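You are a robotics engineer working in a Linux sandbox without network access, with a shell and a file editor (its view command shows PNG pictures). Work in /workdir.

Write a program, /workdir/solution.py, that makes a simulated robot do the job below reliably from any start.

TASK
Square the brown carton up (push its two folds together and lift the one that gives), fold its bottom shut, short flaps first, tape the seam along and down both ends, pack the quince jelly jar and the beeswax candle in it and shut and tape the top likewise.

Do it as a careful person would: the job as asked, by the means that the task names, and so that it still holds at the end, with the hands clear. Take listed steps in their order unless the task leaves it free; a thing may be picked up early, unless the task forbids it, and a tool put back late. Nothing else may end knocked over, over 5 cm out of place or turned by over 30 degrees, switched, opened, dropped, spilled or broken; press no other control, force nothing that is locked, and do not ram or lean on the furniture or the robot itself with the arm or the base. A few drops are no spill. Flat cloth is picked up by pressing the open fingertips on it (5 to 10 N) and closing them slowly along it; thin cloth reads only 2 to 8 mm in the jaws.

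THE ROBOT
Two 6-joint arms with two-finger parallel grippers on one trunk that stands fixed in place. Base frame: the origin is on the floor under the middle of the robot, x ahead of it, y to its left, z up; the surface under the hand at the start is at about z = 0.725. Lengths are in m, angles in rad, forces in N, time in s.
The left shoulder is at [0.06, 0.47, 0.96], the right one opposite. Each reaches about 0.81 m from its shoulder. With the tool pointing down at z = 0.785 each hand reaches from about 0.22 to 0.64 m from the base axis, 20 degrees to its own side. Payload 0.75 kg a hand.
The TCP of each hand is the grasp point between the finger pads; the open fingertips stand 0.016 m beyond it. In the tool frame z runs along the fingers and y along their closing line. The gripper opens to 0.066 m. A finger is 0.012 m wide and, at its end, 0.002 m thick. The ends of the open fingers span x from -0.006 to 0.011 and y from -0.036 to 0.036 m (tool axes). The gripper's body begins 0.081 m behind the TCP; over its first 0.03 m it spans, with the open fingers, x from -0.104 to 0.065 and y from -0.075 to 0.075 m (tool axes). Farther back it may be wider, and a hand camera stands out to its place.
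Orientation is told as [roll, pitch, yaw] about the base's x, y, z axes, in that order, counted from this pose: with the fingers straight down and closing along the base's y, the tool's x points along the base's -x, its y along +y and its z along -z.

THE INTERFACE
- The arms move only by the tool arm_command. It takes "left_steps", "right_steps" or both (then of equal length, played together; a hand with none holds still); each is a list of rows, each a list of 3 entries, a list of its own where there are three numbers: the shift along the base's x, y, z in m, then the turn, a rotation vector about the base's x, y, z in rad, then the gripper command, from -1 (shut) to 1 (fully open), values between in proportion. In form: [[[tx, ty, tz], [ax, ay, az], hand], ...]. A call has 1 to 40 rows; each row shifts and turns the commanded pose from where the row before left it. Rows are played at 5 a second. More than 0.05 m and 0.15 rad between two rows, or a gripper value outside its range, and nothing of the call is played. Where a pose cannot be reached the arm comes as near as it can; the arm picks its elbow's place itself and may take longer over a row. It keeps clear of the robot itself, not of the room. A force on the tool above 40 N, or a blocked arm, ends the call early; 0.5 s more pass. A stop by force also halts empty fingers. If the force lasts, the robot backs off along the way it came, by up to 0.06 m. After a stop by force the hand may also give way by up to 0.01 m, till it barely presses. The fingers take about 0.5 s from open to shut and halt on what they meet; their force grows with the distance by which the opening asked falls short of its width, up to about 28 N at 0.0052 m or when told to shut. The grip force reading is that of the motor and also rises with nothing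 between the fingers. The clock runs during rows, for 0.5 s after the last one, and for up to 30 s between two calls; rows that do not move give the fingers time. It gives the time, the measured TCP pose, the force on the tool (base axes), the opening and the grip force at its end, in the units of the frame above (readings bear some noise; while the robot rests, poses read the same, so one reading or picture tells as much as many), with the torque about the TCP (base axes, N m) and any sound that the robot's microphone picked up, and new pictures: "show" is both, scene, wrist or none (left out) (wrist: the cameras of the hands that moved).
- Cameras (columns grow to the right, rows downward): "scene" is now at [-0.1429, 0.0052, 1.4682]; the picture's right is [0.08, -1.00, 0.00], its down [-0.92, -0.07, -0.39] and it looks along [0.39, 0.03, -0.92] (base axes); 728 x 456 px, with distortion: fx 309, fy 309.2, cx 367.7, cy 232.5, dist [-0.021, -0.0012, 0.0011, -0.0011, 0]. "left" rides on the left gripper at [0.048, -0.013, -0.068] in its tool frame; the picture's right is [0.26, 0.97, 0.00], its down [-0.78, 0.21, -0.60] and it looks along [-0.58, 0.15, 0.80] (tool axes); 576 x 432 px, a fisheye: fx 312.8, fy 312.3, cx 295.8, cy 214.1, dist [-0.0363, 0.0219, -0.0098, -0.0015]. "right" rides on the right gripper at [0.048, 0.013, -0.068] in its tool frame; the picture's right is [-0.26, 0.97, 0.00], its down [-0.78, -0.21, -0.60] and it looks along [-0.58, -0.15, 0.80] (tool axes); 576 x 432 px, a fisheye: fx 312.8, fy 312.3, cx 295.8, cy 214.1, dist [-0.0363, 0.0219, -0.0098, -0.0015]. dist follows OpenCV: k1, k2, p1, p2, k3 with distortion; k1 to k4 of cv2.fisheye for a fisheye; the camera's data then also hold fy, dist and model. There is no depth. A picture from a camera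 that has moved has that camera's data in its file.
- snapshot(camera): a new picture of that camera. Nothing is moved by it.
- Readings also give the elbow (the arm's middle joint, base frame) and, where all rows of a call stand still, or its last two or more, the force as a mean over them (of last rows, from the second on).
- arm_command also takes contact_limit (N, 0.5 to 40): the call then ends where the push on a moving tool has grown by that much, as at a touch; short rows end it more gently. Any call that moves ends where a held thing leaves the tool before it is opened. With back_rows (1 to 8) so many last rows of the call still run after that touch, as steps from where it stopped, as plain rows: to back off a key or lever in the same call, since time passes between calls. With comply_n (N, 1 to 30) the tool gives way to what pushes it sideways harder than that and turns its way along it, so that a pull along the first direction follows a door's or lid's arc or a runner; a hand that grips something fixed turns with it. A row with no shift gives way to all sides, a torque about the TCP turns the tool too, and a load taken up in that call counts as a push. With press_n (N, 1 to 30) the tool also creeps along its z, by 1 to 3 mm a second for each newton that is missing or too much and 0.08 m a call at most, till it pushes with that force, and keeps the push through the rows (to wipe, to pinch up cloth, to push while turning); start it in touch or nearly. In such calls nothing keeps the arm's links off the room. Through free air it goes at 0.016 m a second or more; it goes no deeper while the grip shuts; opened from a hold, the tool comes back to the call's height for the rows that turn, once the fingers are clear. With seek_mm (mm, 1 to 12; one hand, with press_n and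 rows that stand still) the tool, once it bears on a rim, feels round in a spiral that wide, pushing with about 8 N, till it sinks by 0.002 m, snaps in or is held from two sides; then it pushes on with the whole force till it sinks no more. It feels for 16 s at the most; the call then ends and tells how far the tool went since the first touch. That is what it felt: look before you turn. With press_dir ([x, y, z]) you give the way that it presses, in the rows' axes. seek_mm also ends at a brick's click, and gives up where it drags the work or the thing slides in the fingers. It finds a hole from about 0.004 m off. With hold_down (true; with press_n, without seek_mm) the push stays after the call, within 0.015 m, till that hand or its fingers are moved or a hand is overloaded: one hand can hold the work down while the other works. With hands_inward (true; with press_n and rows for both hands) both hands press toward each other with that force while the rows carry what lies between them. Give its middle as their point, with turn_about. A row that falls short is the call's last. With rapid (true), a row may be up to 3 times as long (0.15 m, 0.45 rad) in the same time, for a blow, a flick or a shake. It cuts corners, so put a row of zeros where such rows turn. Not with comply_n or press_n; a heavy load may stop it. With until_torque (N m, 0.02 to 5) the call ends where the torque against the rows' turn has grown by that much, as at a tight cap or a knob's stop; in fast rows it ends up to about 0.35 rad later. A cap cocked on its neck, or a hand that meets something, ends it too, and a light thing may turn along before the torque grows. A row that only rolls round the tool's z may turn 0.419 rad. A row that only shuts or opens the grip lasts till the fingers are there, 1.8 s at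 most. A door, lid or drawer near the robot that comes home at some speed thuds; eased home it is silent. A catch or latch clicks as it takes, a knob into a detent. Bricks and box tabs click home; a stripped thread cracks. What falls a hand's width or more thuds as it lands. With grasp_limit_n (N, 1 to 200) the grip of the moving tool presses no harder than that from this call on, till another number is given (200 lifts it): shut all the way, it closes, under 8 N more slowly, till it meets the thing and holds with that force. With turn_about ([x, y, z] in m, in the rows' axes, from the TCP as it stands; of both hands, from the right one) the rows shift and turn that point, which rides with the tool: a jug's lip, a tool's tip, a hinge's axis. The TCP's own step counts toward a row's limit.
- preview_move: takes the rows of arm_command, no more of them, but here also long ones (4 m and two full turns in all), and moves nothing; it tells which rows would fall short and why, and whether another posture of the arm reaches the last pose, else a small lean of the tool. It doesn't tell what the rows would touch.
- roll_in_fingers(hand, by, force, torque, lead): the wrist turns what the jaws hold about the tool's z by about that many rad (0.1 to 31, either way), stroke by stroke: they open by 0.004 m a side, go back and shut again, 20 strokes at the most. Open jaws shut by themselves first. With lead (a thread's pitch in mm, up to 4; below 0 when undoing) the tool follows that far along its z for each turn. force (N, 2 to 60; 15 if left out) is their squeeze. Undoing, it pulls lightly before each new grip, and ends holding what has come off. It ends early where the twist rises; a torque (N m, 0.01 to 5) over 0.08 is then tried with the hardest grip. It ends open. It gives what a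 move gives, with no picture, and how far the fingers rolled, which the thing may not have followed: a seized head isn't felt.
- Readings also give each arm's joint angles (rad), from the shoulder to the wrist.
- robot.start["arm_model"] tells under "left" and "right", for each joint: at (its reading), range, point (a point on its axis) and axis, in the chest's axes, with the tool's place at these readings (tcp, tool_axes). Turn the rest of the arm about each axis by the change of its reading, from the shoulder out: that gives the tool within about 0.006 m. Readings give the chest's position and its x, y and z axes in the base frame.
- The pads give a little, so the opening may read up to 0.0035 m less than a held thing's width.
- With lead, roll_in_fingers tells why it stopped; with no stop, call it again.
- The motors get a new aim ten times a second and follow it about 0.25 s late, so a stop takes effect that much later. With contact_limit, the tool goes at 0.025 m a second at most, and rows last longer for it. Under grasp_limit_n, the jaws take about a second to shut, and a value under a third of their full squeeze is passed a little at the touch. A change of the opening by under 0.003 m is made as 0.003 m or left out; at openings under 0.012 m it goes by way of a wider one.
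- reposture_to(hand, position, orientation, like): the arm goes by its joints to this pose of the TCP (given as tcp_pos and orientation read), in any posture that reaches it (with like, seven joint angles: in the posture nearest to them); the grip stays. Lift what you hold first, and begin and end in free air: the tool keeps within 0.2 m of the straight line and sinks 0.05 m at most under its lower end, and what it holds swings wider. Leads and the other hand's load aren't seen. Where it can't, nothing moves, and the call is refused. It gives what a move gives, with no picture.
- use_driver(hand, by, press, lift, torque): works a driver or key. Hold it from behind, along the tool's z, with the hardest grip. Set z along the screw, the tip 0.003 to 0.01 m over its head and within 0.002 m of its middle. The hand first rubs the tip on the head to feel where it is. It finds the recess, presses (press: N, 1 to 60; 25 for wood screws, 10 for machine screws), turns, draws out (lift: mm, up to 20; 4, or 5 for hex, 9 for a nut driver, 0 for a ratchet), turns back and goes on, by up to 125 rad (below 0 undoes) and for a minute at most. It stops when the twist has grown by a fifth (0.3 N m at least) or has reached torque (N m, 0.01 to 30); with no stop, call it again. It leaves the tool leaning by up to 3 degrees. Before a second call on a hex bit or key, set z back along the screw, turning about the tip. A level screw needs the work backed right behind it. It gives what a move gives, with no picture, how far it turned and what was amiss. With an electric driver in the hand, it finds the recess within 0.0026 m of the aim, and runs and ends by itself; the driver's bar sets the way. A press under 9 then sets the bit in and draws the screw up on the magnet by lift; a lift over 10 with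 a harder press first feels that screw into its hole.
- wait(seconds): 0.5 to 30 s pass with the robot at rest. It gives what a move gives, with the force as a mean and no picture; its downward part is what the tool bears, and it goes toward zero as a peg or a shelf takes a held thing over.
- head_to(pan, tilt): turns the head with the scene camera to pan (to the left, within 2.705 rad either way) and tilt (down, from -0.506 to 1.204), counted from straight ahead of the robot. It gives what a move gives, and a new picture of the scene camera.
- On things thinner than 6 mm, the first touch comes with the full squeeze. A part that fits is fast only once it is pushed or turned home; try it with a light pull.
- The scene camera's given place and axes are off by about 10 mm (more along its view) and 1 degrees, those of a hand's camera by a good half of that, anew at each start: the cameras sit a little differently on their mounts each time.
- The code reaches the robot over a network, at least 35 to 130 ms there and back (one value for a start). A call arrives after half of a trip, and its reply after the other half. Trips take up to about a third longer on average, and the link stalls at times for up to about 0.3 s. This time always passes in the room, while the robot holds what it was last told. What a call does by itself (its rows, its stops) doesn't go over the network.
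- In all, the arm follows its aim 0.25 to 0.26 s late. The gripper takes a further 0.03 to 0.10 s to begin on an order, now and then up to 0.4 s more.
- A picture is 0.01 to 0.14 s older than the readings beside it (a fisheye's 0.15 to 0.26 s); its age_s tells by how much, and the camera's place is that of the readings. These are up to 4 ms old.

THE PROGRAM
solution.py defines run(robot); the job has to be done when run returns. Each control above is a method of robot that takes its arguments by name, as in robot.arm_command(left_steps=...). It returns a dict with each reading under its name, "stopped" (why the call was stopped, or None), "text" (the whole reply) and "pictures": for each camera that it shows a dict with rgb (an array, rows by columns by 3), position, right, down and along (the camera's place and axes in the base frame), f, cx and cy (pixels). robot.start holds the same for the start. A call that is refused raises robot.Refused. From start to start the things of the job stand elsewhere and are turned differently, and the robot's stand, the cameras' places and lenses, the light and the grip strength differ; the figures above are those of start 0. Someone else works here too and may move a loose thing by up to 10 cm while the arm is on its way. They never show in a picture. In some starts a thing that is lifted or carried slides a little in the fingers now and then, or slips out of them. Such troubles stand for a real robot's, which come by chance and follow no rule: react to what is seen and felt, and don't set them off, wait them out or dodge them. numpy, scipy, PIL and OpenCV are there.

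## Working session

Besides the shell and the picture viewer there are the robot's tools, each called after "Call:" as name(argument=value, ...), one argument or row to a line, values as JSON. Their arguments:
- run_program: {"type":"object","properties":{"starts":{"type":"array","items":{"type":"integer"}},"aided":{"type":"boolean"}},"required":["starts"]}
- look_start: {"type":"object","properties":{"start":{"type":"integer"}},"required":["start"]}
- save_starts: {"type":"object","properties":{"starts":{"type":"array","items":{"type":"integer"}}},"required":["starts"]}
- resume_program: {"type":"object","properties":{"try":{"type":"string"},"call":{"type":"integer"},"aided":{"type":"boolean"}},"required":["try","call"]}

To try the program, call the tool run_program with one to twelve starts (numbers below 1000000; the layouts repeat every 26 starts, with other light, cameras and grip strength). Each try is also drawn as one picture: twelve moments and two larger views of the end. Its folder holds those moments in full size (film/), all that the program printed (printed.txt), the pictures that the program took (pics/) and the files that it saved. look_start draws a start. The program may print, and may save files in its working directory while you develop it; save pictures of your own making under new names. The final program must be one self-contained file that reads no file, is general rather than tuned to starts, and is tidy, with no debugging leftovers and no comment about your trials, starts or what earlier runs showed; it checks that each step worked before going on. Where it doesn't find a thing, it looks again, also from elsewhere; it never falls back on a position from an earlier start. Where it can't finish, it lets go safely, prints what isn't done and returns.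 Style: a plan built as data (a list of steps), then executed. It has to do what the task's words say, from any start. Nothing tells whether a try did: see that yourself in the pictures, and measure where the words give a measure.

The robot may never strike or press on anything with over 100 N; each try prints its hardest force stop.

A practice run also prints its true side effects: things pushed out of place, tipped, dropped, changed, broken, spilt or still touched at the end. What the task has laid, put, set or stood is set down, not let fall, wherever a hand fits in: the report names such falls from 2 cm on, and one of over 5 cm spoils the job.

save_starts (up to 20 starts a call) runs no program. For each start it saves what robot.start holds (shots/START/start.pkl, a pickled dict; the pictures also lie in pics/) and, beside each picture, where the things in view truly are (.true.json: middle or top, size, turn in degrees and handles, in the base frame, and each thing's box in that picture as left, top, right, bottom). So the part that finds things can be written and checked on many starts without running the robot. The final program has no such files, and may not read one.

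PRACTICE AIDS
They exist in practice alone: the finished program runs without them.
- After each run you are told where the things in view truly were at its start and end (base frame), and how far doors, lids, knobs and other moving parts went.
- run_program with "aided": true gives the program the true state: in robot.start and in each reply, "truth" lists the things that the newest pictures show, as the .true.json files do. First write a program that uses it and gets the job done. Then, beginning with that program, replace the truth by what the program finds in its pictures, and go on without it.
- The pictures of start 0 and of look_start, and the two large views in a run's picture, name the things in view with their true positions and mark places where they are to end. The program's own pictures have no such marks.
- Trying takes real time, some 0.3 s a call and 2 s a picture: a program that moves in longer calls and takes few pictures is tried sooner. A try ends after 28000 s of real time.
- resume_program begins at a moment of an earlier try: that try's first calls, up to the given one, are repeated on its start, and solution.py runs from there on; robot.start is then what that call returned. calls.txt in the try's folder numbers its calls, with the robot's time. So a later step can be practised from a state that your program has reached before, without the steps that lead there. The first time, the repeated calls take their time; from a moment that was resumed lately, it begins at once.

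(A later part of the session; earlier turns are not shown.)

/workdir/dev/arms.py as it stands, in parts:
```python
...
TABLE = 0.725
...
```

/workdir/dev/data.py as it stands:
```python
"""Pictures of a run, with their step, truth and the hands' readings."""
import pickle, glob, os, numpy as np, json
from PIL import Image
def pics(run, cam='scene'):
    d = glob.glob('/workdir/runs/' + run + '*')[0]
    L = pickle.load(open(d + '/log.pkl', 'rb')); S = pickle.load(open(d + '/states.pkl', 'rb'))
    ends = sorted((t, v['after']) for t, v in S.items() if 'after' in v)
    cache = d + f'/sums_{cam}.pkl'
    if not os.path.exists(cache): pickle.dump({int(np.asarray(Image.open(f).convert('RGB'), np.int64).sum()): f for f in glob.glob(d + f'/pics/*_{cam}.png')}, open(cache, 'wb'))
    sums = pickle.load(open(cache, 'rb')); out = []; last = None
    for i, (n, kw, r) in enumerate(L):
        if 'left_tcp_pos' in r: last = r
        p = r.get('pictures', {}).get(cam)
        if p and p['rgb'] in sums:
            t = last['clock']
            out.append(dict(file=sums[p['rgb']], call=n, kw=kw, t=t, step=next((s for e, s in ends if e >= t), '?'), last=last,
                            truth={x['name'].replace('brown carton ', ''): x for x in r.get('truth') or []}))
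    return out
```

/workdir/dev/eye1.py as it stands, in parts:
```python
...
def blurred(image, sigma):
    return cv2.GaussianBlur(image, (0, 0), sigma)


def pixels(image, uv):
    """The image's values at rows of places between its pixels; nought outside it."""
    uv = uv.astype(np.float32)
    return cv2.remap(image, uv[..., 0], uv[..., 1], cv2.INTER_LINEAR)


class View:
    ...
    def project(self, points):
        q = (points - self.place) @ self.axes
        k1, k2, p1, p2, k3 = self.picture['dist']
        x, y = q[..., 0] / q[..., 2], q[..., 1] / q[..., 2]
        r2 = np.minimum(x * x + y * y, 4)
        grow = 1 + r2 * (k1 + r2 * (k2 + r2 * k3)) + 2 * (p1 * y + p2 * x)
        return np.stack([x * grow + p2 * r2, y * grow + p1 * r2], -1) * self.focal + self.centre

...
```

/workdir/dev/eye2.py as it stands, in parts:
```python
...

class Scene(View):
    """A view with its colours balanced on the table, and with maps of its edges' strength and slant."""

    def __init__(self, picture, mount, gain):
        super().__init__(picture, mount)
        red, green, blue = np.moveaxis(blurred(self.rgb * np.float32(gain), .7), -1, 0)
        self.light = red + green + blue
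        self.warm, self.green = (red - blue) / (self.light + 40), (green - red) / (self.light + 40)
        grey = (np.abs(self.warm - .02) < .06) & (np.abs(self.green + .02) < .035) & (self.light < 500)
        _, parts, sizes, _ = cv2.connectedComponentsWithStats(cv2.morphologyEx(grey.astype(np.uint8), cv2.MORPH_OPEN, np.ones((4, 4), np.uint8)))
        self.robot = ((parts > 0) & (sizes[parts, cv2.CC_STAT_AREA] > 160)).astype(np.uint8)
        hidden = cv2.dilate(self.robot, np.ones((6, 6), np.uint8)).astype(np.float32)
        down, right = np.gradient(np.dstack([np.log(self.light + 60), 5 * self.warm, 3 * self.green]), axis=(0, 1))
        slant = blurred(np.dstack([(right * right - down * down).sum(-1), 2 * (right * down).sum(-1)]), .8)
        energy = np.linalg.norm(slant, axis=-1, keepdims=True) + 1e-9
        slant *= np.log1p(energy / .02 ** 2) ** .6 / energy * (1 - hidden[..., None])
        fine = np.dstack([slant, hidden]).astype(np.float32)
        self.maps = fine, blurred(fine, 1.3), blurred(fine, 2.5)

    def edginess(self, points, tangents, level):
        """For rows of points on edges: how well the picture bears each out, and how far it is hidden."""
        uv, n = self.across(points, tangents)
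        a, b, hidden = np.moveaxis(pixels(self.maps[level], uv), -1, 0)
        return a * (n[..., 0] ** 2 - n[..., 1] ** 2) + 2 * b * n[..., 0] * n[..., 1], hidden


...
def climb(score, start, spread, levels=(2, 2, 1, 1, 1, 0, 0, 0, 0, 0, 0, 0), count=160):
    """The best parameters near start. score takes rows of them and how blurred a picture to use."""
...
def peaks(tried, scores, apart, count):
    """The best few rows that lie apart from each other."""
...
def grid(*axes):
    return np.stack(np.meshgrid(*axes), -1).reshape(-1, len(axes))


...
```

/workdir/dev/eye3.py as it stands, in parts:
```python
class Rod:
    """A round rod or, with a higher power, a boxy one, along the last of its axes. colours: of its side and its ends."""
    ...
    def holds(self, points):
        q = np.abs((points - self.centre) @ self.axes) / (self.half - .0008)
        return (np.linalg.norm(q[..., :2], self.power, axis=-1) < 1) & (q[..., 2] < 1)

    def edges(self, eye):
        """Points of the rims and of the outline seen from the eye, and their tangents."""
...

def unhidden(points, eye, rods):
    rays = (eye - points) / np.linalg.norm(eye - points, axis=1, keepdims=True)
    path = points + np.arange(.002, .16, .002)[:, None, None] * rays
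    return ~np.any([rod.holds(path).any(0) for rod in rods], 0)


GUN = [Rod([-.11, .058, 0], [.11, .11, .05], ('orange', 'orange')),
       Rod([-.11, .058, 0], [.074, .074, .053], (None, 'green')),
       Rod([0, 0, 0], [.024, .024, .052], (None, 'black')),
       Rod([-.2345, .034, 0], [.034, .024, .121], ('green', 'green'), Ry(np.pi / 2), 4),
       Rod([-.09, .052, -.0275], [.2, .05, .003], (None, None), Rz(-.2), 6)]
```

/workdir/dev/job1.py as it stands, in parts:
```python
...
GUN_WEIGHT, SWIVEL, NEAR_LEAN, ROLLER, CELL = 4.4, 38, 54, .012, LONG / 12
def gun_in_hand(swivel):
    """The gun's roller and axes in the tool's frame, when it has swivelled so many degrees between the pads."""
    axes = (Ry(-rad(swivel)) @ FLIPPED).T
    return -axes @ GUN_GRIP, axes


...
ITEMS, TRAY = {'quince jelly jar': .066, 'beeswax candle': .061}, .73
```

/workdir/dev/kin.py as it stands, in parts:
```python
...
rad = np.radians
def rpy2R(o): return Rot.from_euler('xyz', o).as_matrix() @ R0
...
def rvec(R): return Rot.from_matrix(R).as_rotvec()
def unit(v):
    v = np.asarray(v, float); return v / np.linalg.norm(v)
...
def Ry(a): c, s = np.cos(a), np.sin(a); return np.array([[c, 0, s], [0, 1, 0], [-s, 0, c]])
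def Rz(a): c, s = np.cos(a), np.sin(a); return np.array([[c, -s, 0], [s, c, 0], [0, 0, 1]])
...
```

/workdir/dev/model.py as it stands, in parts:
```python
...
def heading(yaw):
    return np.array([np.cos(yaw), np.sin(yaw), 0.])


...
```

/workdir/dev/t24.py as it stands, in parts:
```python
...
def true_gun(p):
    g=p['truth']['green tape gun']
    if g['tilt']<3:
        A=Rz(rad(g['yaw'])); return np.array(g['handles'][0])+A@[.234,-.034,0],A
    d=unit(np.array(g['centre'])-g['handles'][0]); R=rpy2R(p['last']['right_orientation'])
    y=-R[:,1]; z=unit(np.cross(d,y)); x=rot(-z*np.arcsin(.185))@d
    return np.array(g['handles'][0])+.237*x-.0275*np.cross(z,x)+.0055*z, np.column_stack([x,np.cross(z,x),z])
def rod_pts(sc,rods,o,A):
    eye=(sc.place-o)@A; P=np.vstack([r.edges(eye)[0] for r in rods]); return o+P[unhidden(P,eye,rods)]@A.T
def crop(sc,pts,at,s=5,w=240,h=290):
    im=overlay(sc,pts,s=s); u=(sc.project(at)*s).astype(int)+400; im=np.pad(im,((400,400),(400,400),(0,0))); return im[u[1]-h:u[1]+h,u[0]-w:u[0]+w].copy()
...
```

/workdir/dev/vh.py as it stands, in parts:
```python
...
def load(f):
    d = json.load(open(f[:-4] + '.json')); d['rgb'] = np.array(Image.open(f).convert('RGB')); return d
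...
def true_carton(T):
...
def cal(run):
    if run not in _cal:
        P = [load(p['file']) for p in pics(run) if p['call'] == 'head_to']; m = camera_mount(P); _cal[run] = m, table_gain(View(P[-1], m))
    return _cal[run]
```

```bash
cd /workdir/dev; python3 - <<'E'
s=open('eye2.py').read()
s=s.replace("""        self.maps = fine, blurred(fine, 1.3), blurred(fine, 2.5)
""","""        self.maps = fine, blurred(fine, 1.3), blurred(fine, 2.5)
        pale = ramp(self.warm, .2, .14) * ramp(self.green, .05, .02)
        self.colours = {'green': ramp(self.green, 0, .05), 'orange': ramp(self.warm, .19, .25), 'red': ramp(self.green, -.15, -.2),
                        'black': pale * ramp(self.light, 340, 250), 'white': pale * ramp(self.green, -.06, -.04) * ramp(self.light, 200, 280)}
""")
s=s.replace("""class Scene(View):""","""def ramp(values, nought, one):
    return np.clip((values - nought) / (one - nought), 0, 1).astype(np.float32)


class Scene(View):""")
open('eye2.py','w').write(s)
s=open('eye3.py').read()
s=s[:s.index('def unhidden')]+'''def unhidden(points, eye, rods):
    rays = (eye - points) / np.linalg.norm(eye - points, axis=1, keepdims=True)
    path = points + np.arange(0, .16, .002)[:, None, None] * rays
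    return ~np.any([rod.holds(path).any(0) for rod in rods], 0)


def rods_scorer(scene, rods, pose, row, hiders=()):
    """Scores rows of parameters by the edges and colours that are in view at this one. pose gives their origins and axes."""
    origin, axes = (a[0] for a in pose(np.array([row])))

    def in_view(points):
        return unhidden(points, eye, rods) & unhidden(origin + points @ axes.T, scene.place, [*hiders, BOARD_ROD])
    eye = (scene.place - origin) @ axes
    points, tangents = (np.vstack(a) for a in zip(*[rod.edges(eye) for rod in rods if any(rod.colours)]))
    points, tangents = (a[in_view(points)] for a in (points, tangents))
    patches = [(spots[seen], colour) for rod in rods for spots, colour in rod.patches() for seen in [in_view(spots)] if seen.sum() > 2]

    def score(rows, level, hidden_worth=.4):
        origin, axes = pose(rows)
        origin, axes = origin[:, None], axes.transpose(0, 2, 1)
        edge, hidden = scene.edginess(origin + points @ axes, tangents @ axes, level)
        hues = [pixels(scene.colours[colour], scene.project(origin + spots @ axes)).mean(1) for spots, colour in patches]
        return (edge + hidden_worth * hidden).mean(1) + np.mean(hues, 0)
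    return score


BOARD_ROD = Rod([(BOARD[0] + BOARD[1]) / 2, 0, BOARD[3] - .005], [BOARD[1] - BOARD[0], 2 * BOARD[2], .01], (None, None), power=40)
def make_gun(v):
    return [Rod([v[0], v[1], v[2]], [v[3], v[3], v[4]], ('orange', 'orange')),
       Rod([v[0], v[1], v[2]], [v[5], v[5], v[4] + .003], (None, 'green')),
       Rod([v[13], v[14], 0], [v[6], v[6], v[7]], (None, 'black')),
       Rod([v[8], v[9], v[10]], [v[11], v[12], v[15]], ('green', 'green'), Ry(np.pi / 2), 4)]
V0 = np.array([-.11, .058, 0, .11, .05, .074, .024, .052, -.2345, .034, 0, .034, .024, 0, 0, .121])
GUN = make_gun(V0)
'''
open('eye3.py','w').write(s)
E
cat > t25.py <<'E'
from t24 import *
D=[]
for run in ('078_start7','078_start15','075_start2','075_start4','075_start9','074_start12'):
    m,g=cal(run)
    for p in [p for p in pics(run) if p['call']=='head_to' and 'green tape gun' in p['truth']][-3:]+[p for p in pics(run) if run=='078_start7' and p['file'][-13:-10] in('242','258','273','290','309','316','521','551','578','599')]:
        o,A=true_gun(p); D.append([Scene(load(p['file']),m,g),o,A,p['truth']['green tape gun']['tilt']>3,np.zeros(6)])
def poser(o,A):
    def pose(rows):
        T=Rot.from_rotvec(rows[:,3:]).as_matrix(); piv=np.array([-.2,.034,0])
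        return o+(rows[:,:3]+piv-T@piv)@A.T, A@T
    return pose
V=V0.copy()
def total(V):
    G=make_gun(V); return np.mean([rods_scorer(sc,G,poser(o,A),r)(r[None],0)[0] for sc,o,A,h,r in D])
for it in range(3):
    G=make_gun(V)
    for d in D:
        sc,o,A,h,r=d
        sd=np.array([.003]*3+[.04]*3) if h else np.array([.0005,.0005,1e-5,1e-5,1e-5,.005])
        f=rods_scorer(sc,G,poser(o,A),r); d[4]=climb(lambda R,l:f(R,l)-.02*((R/sd)**2).sum(1),r,sd,(1,1,0,0,0,0,0,0))
    best=total(V)
    for i in range(len(V)):
        for s in (1,-1):
            while True:
                W=V.copy(); W[i]+=s*.001; t=total(W)
                if t>best: V,best=W,t
                else: break
    print(best,V.round(4).tolist(),flush=True)
for sc,o,A,h,r in D:
    if h: print((r[:3]*1e3).round(),np.degrees(r[3:]).round(1),((poser(o,A)(r[None])[0][0]-o)@A*1e3).round())
ims=[crop(sc,rod_pts(sc,make_gun(V),*[a[0] for a in poser(o,A)(r[None])]),o+A@[-.14,.04,0]) for sc,o,A,h,r in [D[i] for i in (2,-4,3,5,6,7)]]
Image.fromarray(np.vstack([np.hstack(ims[:3]),np.hstack(ims[3:])])).save('/workdir/v/a.png')
E
time python3 t25.py
```

```text
2.9053336751675576 [-0.106, 0.059, -0.001, 0.105, 0.049, 0.072, 0.024, 0.052, -0.2315, 0.033, 0.0, 0.034, 0.019, 0.0, 0.0, 0.125]
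2.928696901276791 [-0.105, 0.059, -0.001, 0.105, 0.049, 0.072, 0.024, 0.052, -0.2305, 0.033, 0.0, 0.034, 0.019, 0.001, 0.0, 0.125]
2.935439972835448 [-0.104, 0.059, -0.001, 0.105, 0.049, 0.072, 0.024, 0.051, -0.2295, 0.033, 0.0, 0.034, 0.019, 0.001, 0.0, 0.125]
[-1. -1. -6.] [-4.6 -1.7  1. ] [-1.  3.  3.]
[ 0. -2. -4.] [-3.7 -1.4 -0.2] [-0. -2.  3.]
[ 0. -1. -4.] [-2.8 -0.3  0. ] [ 0. -1. -1.]
[-1. -3. -2.] [-2.  -0.1 -0.5] [-2. -5. -0.]
[-3. -3. -3.] [-0.7  0.2 -0.9] [-3. -6. -3.]
[-1. -3. -2.] [ 0.4  1.  -0.4] [-2. -4. -6.]
[-1. -1. -5.] [-3.4 -0.6  1. ] [-0.  3. -1.]
[ 1. -1. -3.] [-2.7  0.1 -0.4] [ 0. -3. -2.]
[-1. -2. -3.] [-1.4  0.8 -1.5] [-2. -7. -4.]
[-2. -2. -3.] [-0.5  0.6 -0.9] [-2. -5. -5.]
real	1m24.408s
user	1m23.614s
sys	0m0.934s
```

View /workdir/v/a.png

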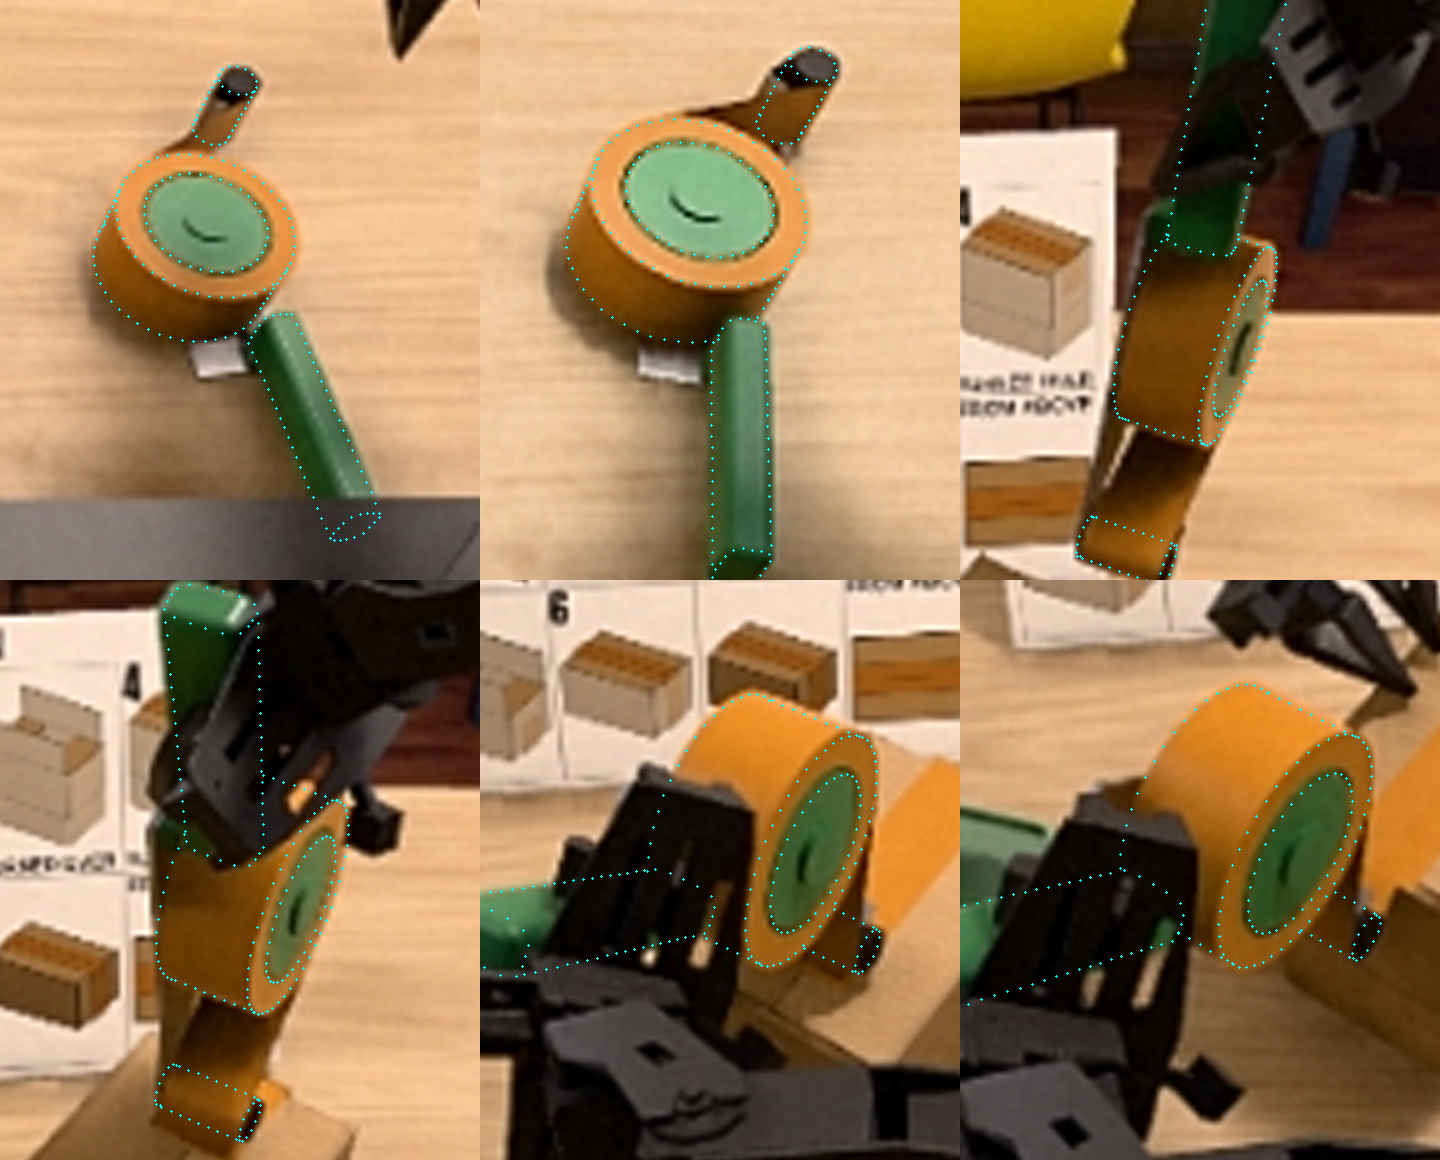

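```bash
cd /workdir/dev; python3 - <<'E'
s=open('eye3.py').read()
s=s[:s.index('def make_gun')]+'''GUN_ROLL = np.array([-.1055, .059, -.001])
GUN = [Rod(GUN_ROLL, [.105, .105, .049], ('orange', 'orange')),
       Rod(GUN_ROLL, [.072, .072, .052], (None, 'green')),
       Rod([0, 0, 0], [.024, .024, .052], (None, 'black')),
       Rod([-.231, .033, 0], [.034, .02, .125], ('green', 'green'), Ry(np.pi / 2), 4)]
JAR, CANDLE = 'quince jelly jar', 'beeswax candle'
ITEMS = {JAR: [Rod([0, 0, .0595], [.05, .05, .013], ('orange', 'orange')),
               Rod([0, 0, .0265], [.049, .049, .053], (None, None)),
               Rod([0, 0, .024], [.05, .05, .026], ('white', None))],
         CANDLE: [Rod([0, 0, .029], [.046, .046, .058], ('orange', 'orange'))]}


def on_level(z):
    """Makes poses of rows of x, y and yaw."""
    return lambda rows: (np.c_[rows[:, :2], np.full(len(rows), z)], Rot.from_rotvec(rows[:, 2:] * Z).as_matrix())


def circle(radius, count=16):
    return radius * np.array([heading(a) for a in np.arange(count) * 2 * np.pi / count])


def find_gun(scene):
    """The gun that lies on the table: its roller and its yaw, and how well it fits."""
    pose, spots = on_level(TABLE + .029), grid(np.arange(.2, .7, .006), np.arange(-.62, .1, .006), [TABLE + .054])
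    core, roll = (pixels(scene.colours[c], scene.project(spots[:, None] + circle(r))).mean(1) for c, r in (('green', .026), ('orange', .044)))
    middle = spots[(core + roll).argmax()]

    def about_roll(rows):
        origin, axes = pose(rows)
        return origin - axes @ (GUN_ROLL * [1, 1, 0]), axes
    rows = grid(middle[:1], middle[1:2], rad(np.arange(-180, 180, 10)))
    row = max(rows, key=lambda row: rods_scorer(scene, GUN, about_roll, row)(row[None], 2)[0])
    score = rods_scorer(scene, GUN, about_roll, row)
    row = climb(score, row, [.005, .005, .09], (2, 1, 1, 0, 0, 0, 0), 80)
    return (about_roll(row[None])[0][0], row[2]), score(row[None], 0, 0)[0]


def find_held_gun(scene, roller, axes, grip, hiders):
    """The gun's roller and axes near the given ones, and how well they fit. grip: where in it the hand holds it."""
    spread = np.array([.006, .0035, .005, .06, .12, .07])
    pivot = axes.T @ (grip - roller)

    def pose(rows):
        turned = axes @ Rot.from_rotvec(rows[:, 3:]).as_matrix()
        return grip + rows[:, :3] @ axes.T - turned @ pivot, turned

    def fit(row, share, levels):
        score = rods_scorer(scene, GUN, pose, row, hiders)
        row = climb(lambda rows, level: score(rows, level) - .02 * ((rows / spread) ** 2).sum(1), row, share * spread, levels)
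        return score(row[None], 0)[0], row
    row = max((fit(np.r_[0, 0, 0, 0, swivel, 0], .8, (2, 2, 1, 1, 1, 0)) for swivel in (-.14, 0, .14)), key=lambda fit: fit[0])[1]
    quality, row = fit(row, .3, (1, 0, 0, 0, 0, 0, 0))
    return tuple(a[0] for a in pose(row[None])), quality


def find_item(scene, name, around, reach=.13):
    """The foot of a thing that stands on the tray or on the table, and how well it fits."""
    shifts = np.arange(-reach, reach, .006)
    tried, pose = grid(around[0] + shifts, around[1] + shifts, [0]), on_level(TRAY)
    scores = rods_scorer(scene, ITEMS[name], pose, np.r_[around[:2], 0])(tried, 1)

    def fit(row):
        tray = pixels(scene.colours['green'], scene.project(np.r_[row[:2], TRAY] + circle(.035)[None])).mean() > .25
        pose = on_level(TRAY if tray else TABLE)
        score = rods_scorer(scene, ITEMS[name], pose, row)
        row = climb(score, row, [.004, .004, 0], (1, 1, 0, 0, 0), 64)
        return pose(row[None])[0][0], score(row[None], 0, 0)[0]
    return max(map(fit, peaks(tried, scores, [.02, .02, 1], 3)), key=lambda fit: fit[1])
'''
s=s.replace("for rod in rods if any(rod.colours)]))","for rod in rods]))")
s=s.replace("return (edge + hidden_worth * hidden).mean(1) + np.mean(hues, 0)","return (edge + hidden_worth * hidden).mean(1) + 2 * np.mean(hues, 0) * np.min(np.add(hues, .5), 0).clip(0, 1)")
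s=s.replace("BOARD_ROD = ","TRAY = TABLE + .005\nBOARD_ROD = ")
open('eye3.py','w').write(s)
E
cat > t26.py <<'E'
from t24 import *
rng=np.random.default_rng(0); G=[];I={n:[] for n in ITEMS};H=[]
def box_rod(c): return Rod(c.top-.085*Z,[.207,.136,.17],(None,None),Rz(c.yaw),40)
for run in sys.argv[1:]:
    m,g=cal(run); box=None; seen=set()
    for p in pics(run):
        T=p['truth']; c=true_carton(T) if p['step'] in('hold_shut','take_gun') else None; box=c or box
        if p['call']=='start' or p['kw'].get('pan',0) or (p['step'] in seen and not p['step'].startswith(('tape','take','pack'))): continue
        seen.add(p['step']); sc=None
        sc=Scene(load(p['file']),m,g); gt=T.get('green tape gun')
        if gt and gt['tilt']<2:
            o,A=true_gun(p); t0=time.time(); (r,yaw),q=find_gun(sc); e=np.r_[(r+Rz(yaw)@[-.2,.034,0]-o-A@[-.2,.034,0])[:2]*1e3,np.degrees(yaw)-gt['yaw'],q,time.time()-t0]; G.append(e)
            if np.abs(e[:3]).max()>4: print('GUN',run,p['file'][-13:-10],p['step'],e.round(1))
        elif gt and p['step'].startswith('tape'):
            L=p['last']; tp,R=np.array(L['right_tcp_pos']),rpy2R(L['right_orientation']); ih=gun_in_hand(SWIVEL); t0=time.time()
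            (r,A),q=find_held_gun(sc,tp+R@ih[0],R@ih[1],tp,[box_rod(box)]); o,B=true_gun(p)
            e=np.r_[(r+A@[-.234,.034,0]-gt['handles'][0])@A*1e3,(r+A@[-.141,.0504,0]-gt['centre'])@A*1e3,(r-o)@Rz(box.yaw)*1e3,np.degrees(rvec((R@ih[1]).T@A)),A.T@(tp-r)*1e3,q,time.time()-t0]; print('HELD',p['file'][-13:-10],p['step'][5:9],*[e[i:i+3].round().astype(int) for i in(0,3,6,9,12)],e[-2:].round(2))
        for n in ITEMS:
            if n in T and T[n]['centre'][1]>.2 and T[n]['centre'][2]<.77:
                c=np.array(T[n]['centre']); t0=time.time(); f,q=find_item(sc,n,np.array([.39,.31])); e=np.r_[(f-c)[:2]*1e3,q,time.time()-t0]; I[n].append(e)
                if np.abs(e[:2]).max()>4: print(n,run,p['file'][-13:-10],p['step'],e.round(1))
            elif n in T: print('absent',n,find_item(sc,n,np.array([.39,.31]))[1].round(2))
for k,v in [('gun',G)]+list(I.items()): v=np.array(v); print(k,len(v),np.median(v,0).round(2),v.std(0).round(2),v.min(0).round(2))
E
time python3 t26.py 078_start7 078_start15 075_start2 075_start4 075_start9 074_start12
```

```text
HELD 242 far_ [ 0 -1  0] [-1  0  1] [ 0 -5  3] [-5  6  1] [-205   34  -16] [2.23 0.24]
HELD 249 far_ [0 0 0] [1 0 2] [-5 -4  3] [-4  7  7] [-207   34  -16] [2.45 0.22]
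HELD 258 seam [1 1 1] [1 0 2] [-5 -5  1] [-5  6  3] [-209   34  -17] [2.43 0.24]
HELD 262 seam [0 2 2] [0 1 3] [-4 -5  2] [-4  6  3] [-208   33  -18] [2.38 0.23]
HELD 273 seam [-1  1  3] [-1  1  3] [-4 -1  3] [-3  7  2] [-207   33  -18] [2.18 0.23]
HELD 279 seam [0 1 3] [0 0 3] [-5 -2  2] [-3  6  2] [-208   33  -18] [2.11 0.24]
HELD 290 seam [3 1 1] [2 0 2] [-4  0 -4] [-3  6  0] [-211   33  -17] [2.12 0.23]
quince jelly jar 078_start7 290 tape_seam [-93.   20.7   3.    0.1]
HELD 297 seam [3 3 2] [3 1 1] [-3  2 -4] [-2  6  3] [-211   32  -17] [2.11 0.23]
quince jelly jar 078_start7 297 tape_seam [-93.   20.3   3.    0.1]
HELD 309 near [3 3 1] [3 0 1] [-5  4 -5] [-1  5 -1] [-212   32  -16] [2.32 0.23]
beeswax candle 078_start7 309 tape_near_end [ 93.6 -21.2   3.4   0. ]
HELD 316 near [-6 -3 -4] [-8  4  0] [ 2  5 12] [ 6  3 -1] [-204   32  -12] [2.36 0.23]
beeswax candle 078_start7 316 tape_near_end [ 93.3 -21.5   3.5   0. ]
HELD 327 near [-3 -2  5] [-4 -1  7] [-4  6  4] [ 7  1 -3] [-206   33  -21] [1.7  0.24]
quince jelly jar 078_start7 344 straighten [-93.5  20.3   3.    0.1]
quince jelly jar 078_start7 363 lay_down [ 1.7 23.2  1.2  0.1]
beeswax candle 078_start7 363 lay_down [88.  -2.5  1.5  0. ]
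quince jelly jar 078_start7 383 pack [-93.2  20.4   3.    0.1]
GUN 078_start7 389 pack [-100.8   16.8  -30.6    1.     0.7]
beeswax candle 078_start7 389 pack [ 95.9 -20.8   3.3   0. ]
absent quince jelly jar 2.93
absent quince jelly jar 2.9
absent quince jelly jar 2.91
absent quince jelly jar 2.93
absent quince jelly jar 2.96
absent quince jelly jar 2.49
absent beeswax candle 4.06
absent quince jelly jar 0.85
absent beeswax candle 0.5
absent quince jelly jar 0.85
absent beeswax candle 0.56
absent quince jelly jar 0.86
absent beeswax candle 0.51
absent quince jelly jar 0.89
absent beeswax candle 0.97
absent quince jelly jar 0.86
absent beeswax candle 0.48
absent quince jelly jar 0.88
absent beeswax candle 0.98
absent quince jelly jar 0.86
absent beeswax candle 1.02
HELD 521 far_ [ 1 -1  1] [0 1 1] [ 0 -1  1] [-4  7  2] [-204   33  -15] [2.25 0.24]
absent quince jelly jar 0.89
absent beeswax candle 0.51
HELD 527 far_ [ 2  1 -1] [2 0 1] [-4 -5  1] [-4  7  7] [-206   34  -14] [2.41 0.22]
absent quince jelly jar 0.87
absent beeswax candle 0.49
HELD 538 seam [1 2 1] [1 0 2] [-6 -3  1] [-4  7  2] [-207   33  -15] [2.4  0.24]
absent quince jelly jar 0.88
absent beeswax candle 0.53
HELD 542 seam [1 1 1] [1 0 2] [-6 -3  1] [-3  6  2] [-207   33  -16] [2.12 0.24]
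absent quince jelly jar 0.84
absent beeswax candle 0.52
HELD 551 seam [0 2 1] [0 1 1] [-5 -3  2] [-4  6  2] [-206   33  -16] [1.96 0.24]
absent quince jelly jar 0.88
absent beeswax candle 0.5
HELD 554 seam [-1  2  2] [-1  0  0] [-7  0  3] [-5  6  1] [-205   33  -16] [2.01 0.24]
absent quince jelly jar 0.9
absent beeswax candle 0.5
HELD 565 seam [5 3 2] [4 1 0] [-3  6 -6] [-2  7  0] [-211   32  -15] [2.24 0.23]
absent quince jelly jar 0.99
absent beeswax candle 1.18
HELD 571 seam [3 3 2] [3 0 0] [-6  5 -7] [-2  6  0] [-209   33  -15] [2.23 0.24]
absent quince jelly jar 0.85
absent beeswax candle 0.93
HELD 578 seam [6 4 1] [ 5  0 -1] [-3  6 -8] [-2  7 -1] [-212   30  -15] [2.2  0.23]
absent quince jelly jar 0.96
absent beeswax candle 0.95
HELD 586 seam [1 1 0] [1 0 0] [-4  4 -3] [0 6 6] [-207   34  -15] [2.   0.23]
absent quince jelly jar 0.89
absent beeswax candle 0.96
HELD 599 near [ 4  1 -1] [ 5  1 -1] [-2  6 -4] [0 6 1] [-211   32  -14] [2.28 0.24]
absent quince jelly jar 1.04
absent beeswax candle 1.02
HELD 605 near [4 0 2] [ 3  1 -1] [ 1 13 -2] [ 2  8 -4] [-212   32  -16] [2.36 0.23]
absent quince jelly jar 1.11
absent beeswax candle 0.84
HELD 614 near [ 1 -1  2] [0 0 2] [-2  9  0] [ 5  2 -3] [-208   33  -17] [1.51 0.24]
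absent quince jelly jar 0.86
absent beeswax candle 0.48
absent quince jelly jar 0.85
absent beeswax candle 0.47
quince jelly jar 078_start15 125 stand [-95.5 -15.    2.7   0.1]
quince jelly jar 078_start15 192 take_gun [-95.3 -14.8   2.7   0.1]
quince jelly jar 078_start15 194 take_gun [-95.4 -14.8   2.7   0.1]
quince jelly jar 078_start15 196 take_gun [-95.6 -14.9   2.7   0.1]
quince jelly jar 078_start15 207 take_gun [-95.6 -15.    2.7   0.1]
quince jelly jar 078_start15 213 ? [-95.3 -14.9   2.7   0.1]
GUN 074_start12 089 stand [-26.6 350.9 -33.    0.9   0.7]
beeswax candle 074_start12 089 stand [100.1 -10.8   1.9   0. ]
gun 43 [-0.24  0.3   0.46  4.31  0.75] [15.72 52.96  6.78  0.77  0.01] [-100.78   -3.47  -32.98    0.89    0.72]
quince jelly jar 46 [-3.25 -1.58  3.87  0.09] [37.85  8.84  0.62  0.  ] [-95.62 -15.     1.18   0.09]
beeswax candle 51 [-2.06 -0.57  4.34  0.04] [28.6   5.02  0.55  0.  ] [ -2.46 -21.48   1.52   0.04]
real	0m55.039s
user	0m53.476s
sys	0m1.586s
```

```bash
cd /workdir/dev; cat > t27.py <<'E'
from t24 import *
ims=[]
for run,n in (('078_start15','192'),('078_start7','290'),('078_start7','309'),('078_start7','383'),('078_start7','389'),('078_start7','316')):
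    m,g=cal(run); p=[p for p in pics(run) if p['file'][-13:-10]==n][0]; sc=Scene(load(p['file']),m,g); M=np.dstack([sc.light/1000,sc.warm,sc.green]).astype(np.float32)
    pts=[]
    for nm,h,r in (('quince jelly jar',.066,.025),('beeswax candle',.061,.023)):
        if nm not in p['truth']: continue
        c=np.array(p['truth'][nm]['centre']); c[2]=.73; e=unit((sc.place-c)*[1,1,0])
        print(n,nm[:6],*pixels(M,sc.project(np.array([c+h*Z]+[c+r*e+z*Z for z in (.008,.016,.024,.032,.04,.048,.056)]))[None])[0].round(2))
        pts.append(rod_pts(sc,ITEMS[nm],c,np.eye(3)))
    ims.append(crop(sc,np.vstack(pts),np.array([.38,.3,.76]),5,240,200))
Image.fromarray(np.vstack([np.hstack(ims[:3]),np.hstack(ims[3:])])).save('/workdir/v/a.png')
E
python3 t27.py
```

```text
192 quince [ 0.24  0.02 -0.02] [ 0.18  0.19 -0.02] [ 0.31  0.13 -0.02] [ 0.32  0.13 -0.02] [ 0.38  0.12 -0.02] [ 0.33  0.13 -0.04] [ 0.07  0.28 -0.16] [ 0.02  0.23 -0.13]
192 beeswa [ 0.54  0.25 -0.08] [ 0.21  0.37 -0.07] [ 0.21  0.45 -0.11] [ 0.23  0.46 -0.12] [ 0.24  0.47 -0.13] [ 0.25  0.48 -0.13] [ 0.26  0.49 -0.15] [ 0.32  0.42 -0.13]
290 quince [ 0.25  0.29 -0.08] [ 0.04  0.15 -0.08] [ 0.04  0.16 -0.09] [ 0.04  0.17 -0.09] [ 0.03  0.15 -0.09] [ 0.03  0.15 -0.09] [ 0.04  0.14 -0.06] [ 0.04  0.17 -0.08]
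290 beeswa [ 0.57  0.27 -0.1 ] [ 0.2   0.36 -0.07] [ 0.2   0.45 -0.1 ] [ 0.22  0.47 -0.11] [ 0.23  0.47 -0.12] [ 0.25  0.48 -0.13] [ 0.25  0.49 -0.14] [ 0.35  0.42 -0.14]
309 quince [ 0.4   0.34 -0.09] [ 0.13  0.2  -0.01] [ 0.19  0.17 -0.01] [ 0.19  0.17 -0.  ] [ 0.23  0.15 -0.01] [ 0.23  0.2  -0.06] [ 0.13  0.45 -0.22] [ 0.18  0.46 -0.16]
309 beeswa [ 0.45  0.32 -0.12] [ 0.14  0.02 -0.02] [ 0.15  0.02 -0.02] [ 0.16  0.03 -0.02] [ 0.17  0.03 -0.02] [ 0.18  0.05 -0.02] [ 0.18  0.13 -0.06] [ 0.24  0.24 -0.1 ]
383 quince [ 0.27  0.01 -0.01] [0.15 0.14 0.04] [0.09 0.23 0.  ] [ 0.07  0.25 -0.03] [ 0.07  0.23 -0.06] [ 0.06  0.18 -0.08] [ 0.17  0.05 -0.03] [ 0.24  0.02 -0.02]
383 beeswa [ 0.57  0.28 -0.1 ] [ 0.2   0.36 -0.07] [ 0.2   0.44 -0.1 ] [ 0.22  0.45 -0.11] [ 0.23  0.46 -0.12] [ 0.25  0.47 -0.12] [ 0.25  0.48 -0.14] [ 0.35  0.42 -0.14]
389 quince [ 0.42  0.33 -0.09] [ 0.2   0.14 -0.01] [ 0.25  0.14 -0.01] [ 0.25  0.15 -0.01] [ 0.3   0.14 -0.02] [ 0.28  0.2  -0.08] [ 0.17  0.47 -0.23] [ 0.2   0.47 -0.17]
389 beeswa [ 0.16  0.03 -0.03] [ 0.16  0.25 -0.03] [ 0.09  0.29 -0.07] [ 0.03  0.21 -0.08] [ 0.02  0.15 -0.05] [ 0.02  0.14 -0.06] [ 0.02  0.13 -0.07] [ 0.02  0.13 -0.07]
316 quince [ 0.39  0.34 -0.09] [ 0.13  0.21 -0.01] [ 0.19  0.17 -0.01] [ 0.19  0.17 -0.01] [ 0.24  0.15 -0.02] [ 0.23  0.21 -0.07] [ 0.14  0.45 -0.22] [ 0.17  0.46 -0.16]
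316 beeswa [ 0.45  0.32 -0.12] [ 0.04  0.15 -0.08] [ 0.04  0.14 -0.07] [ 0.05  0.15 -0.07] [ 0.07  0.12 -0.06] [ 0.13  0.06 -0.03] [ 0.18  0.03 -0.02] [ 0.22  0.03 -0.02]
```

View /workdir/v/a.png

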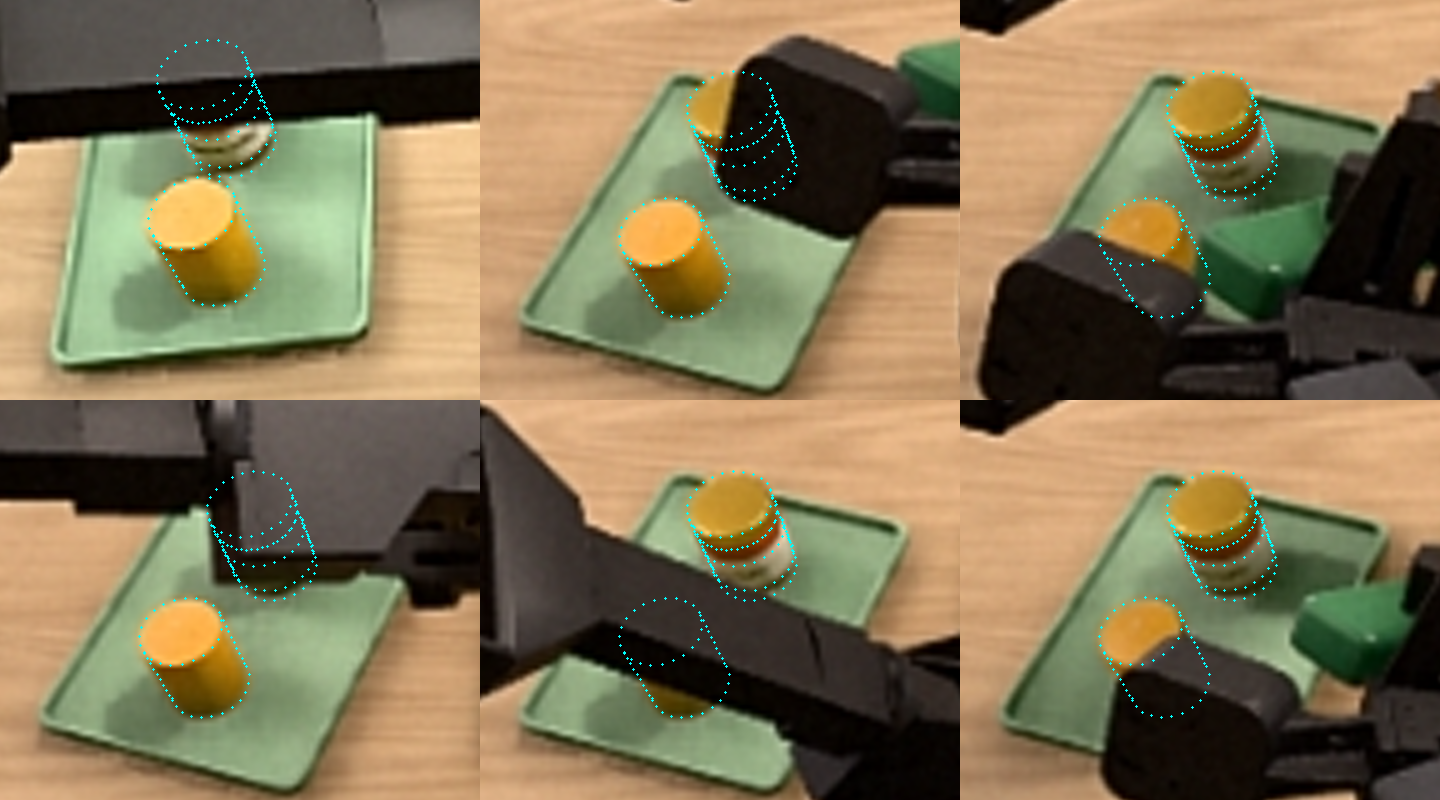

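```bash
cd /workdir/dev; python3 - <<'E'
from vh import *
P=pics('078_start7','left'); print([(p['file'][-12:-9],p['step']) for p in P])
P=[p for p in P if p['step']=='pack']
Image.fromarray(np.vstack([np.hstack([cv2.resize(load(p['file'])['rgb'],None,fx=.5,fy=.5,interpolation=cv2.INTER_AREA) for p in P[i:i+5]]) for i in (0,5)])).save('/workdir/v/a.png')
print({k:v for k,v in load(P[0]['file']).items() if k!='rgb'})
E
```

```text
[('000', 'square'), ('406', 'pack'), ('408', 'pack'), ('415', 'pack'), ('421', 'pack'), ('425', 'pack'), ('432', 'pack'), ('435', 'pack'), ('442', 'pack'), ('449', 'pack'), ('453', 'pack')]
{'position': [0.3704, 0.282, 0.8892], 'right': [-0.2603, 0.9647, -0.039], 'down': [0.685, 0.213, 0.6966], 'along': [0.6803, 0.1547, -0.7164], 'f': 312.8, 'cx': 295.8, 'cy': 214.1, 'fy': 312.3, 'dist': [-0.0363, 0.0219, -0.0098, -0.0015], 'model': 'fisheye', 'age_s': 0.213}
```

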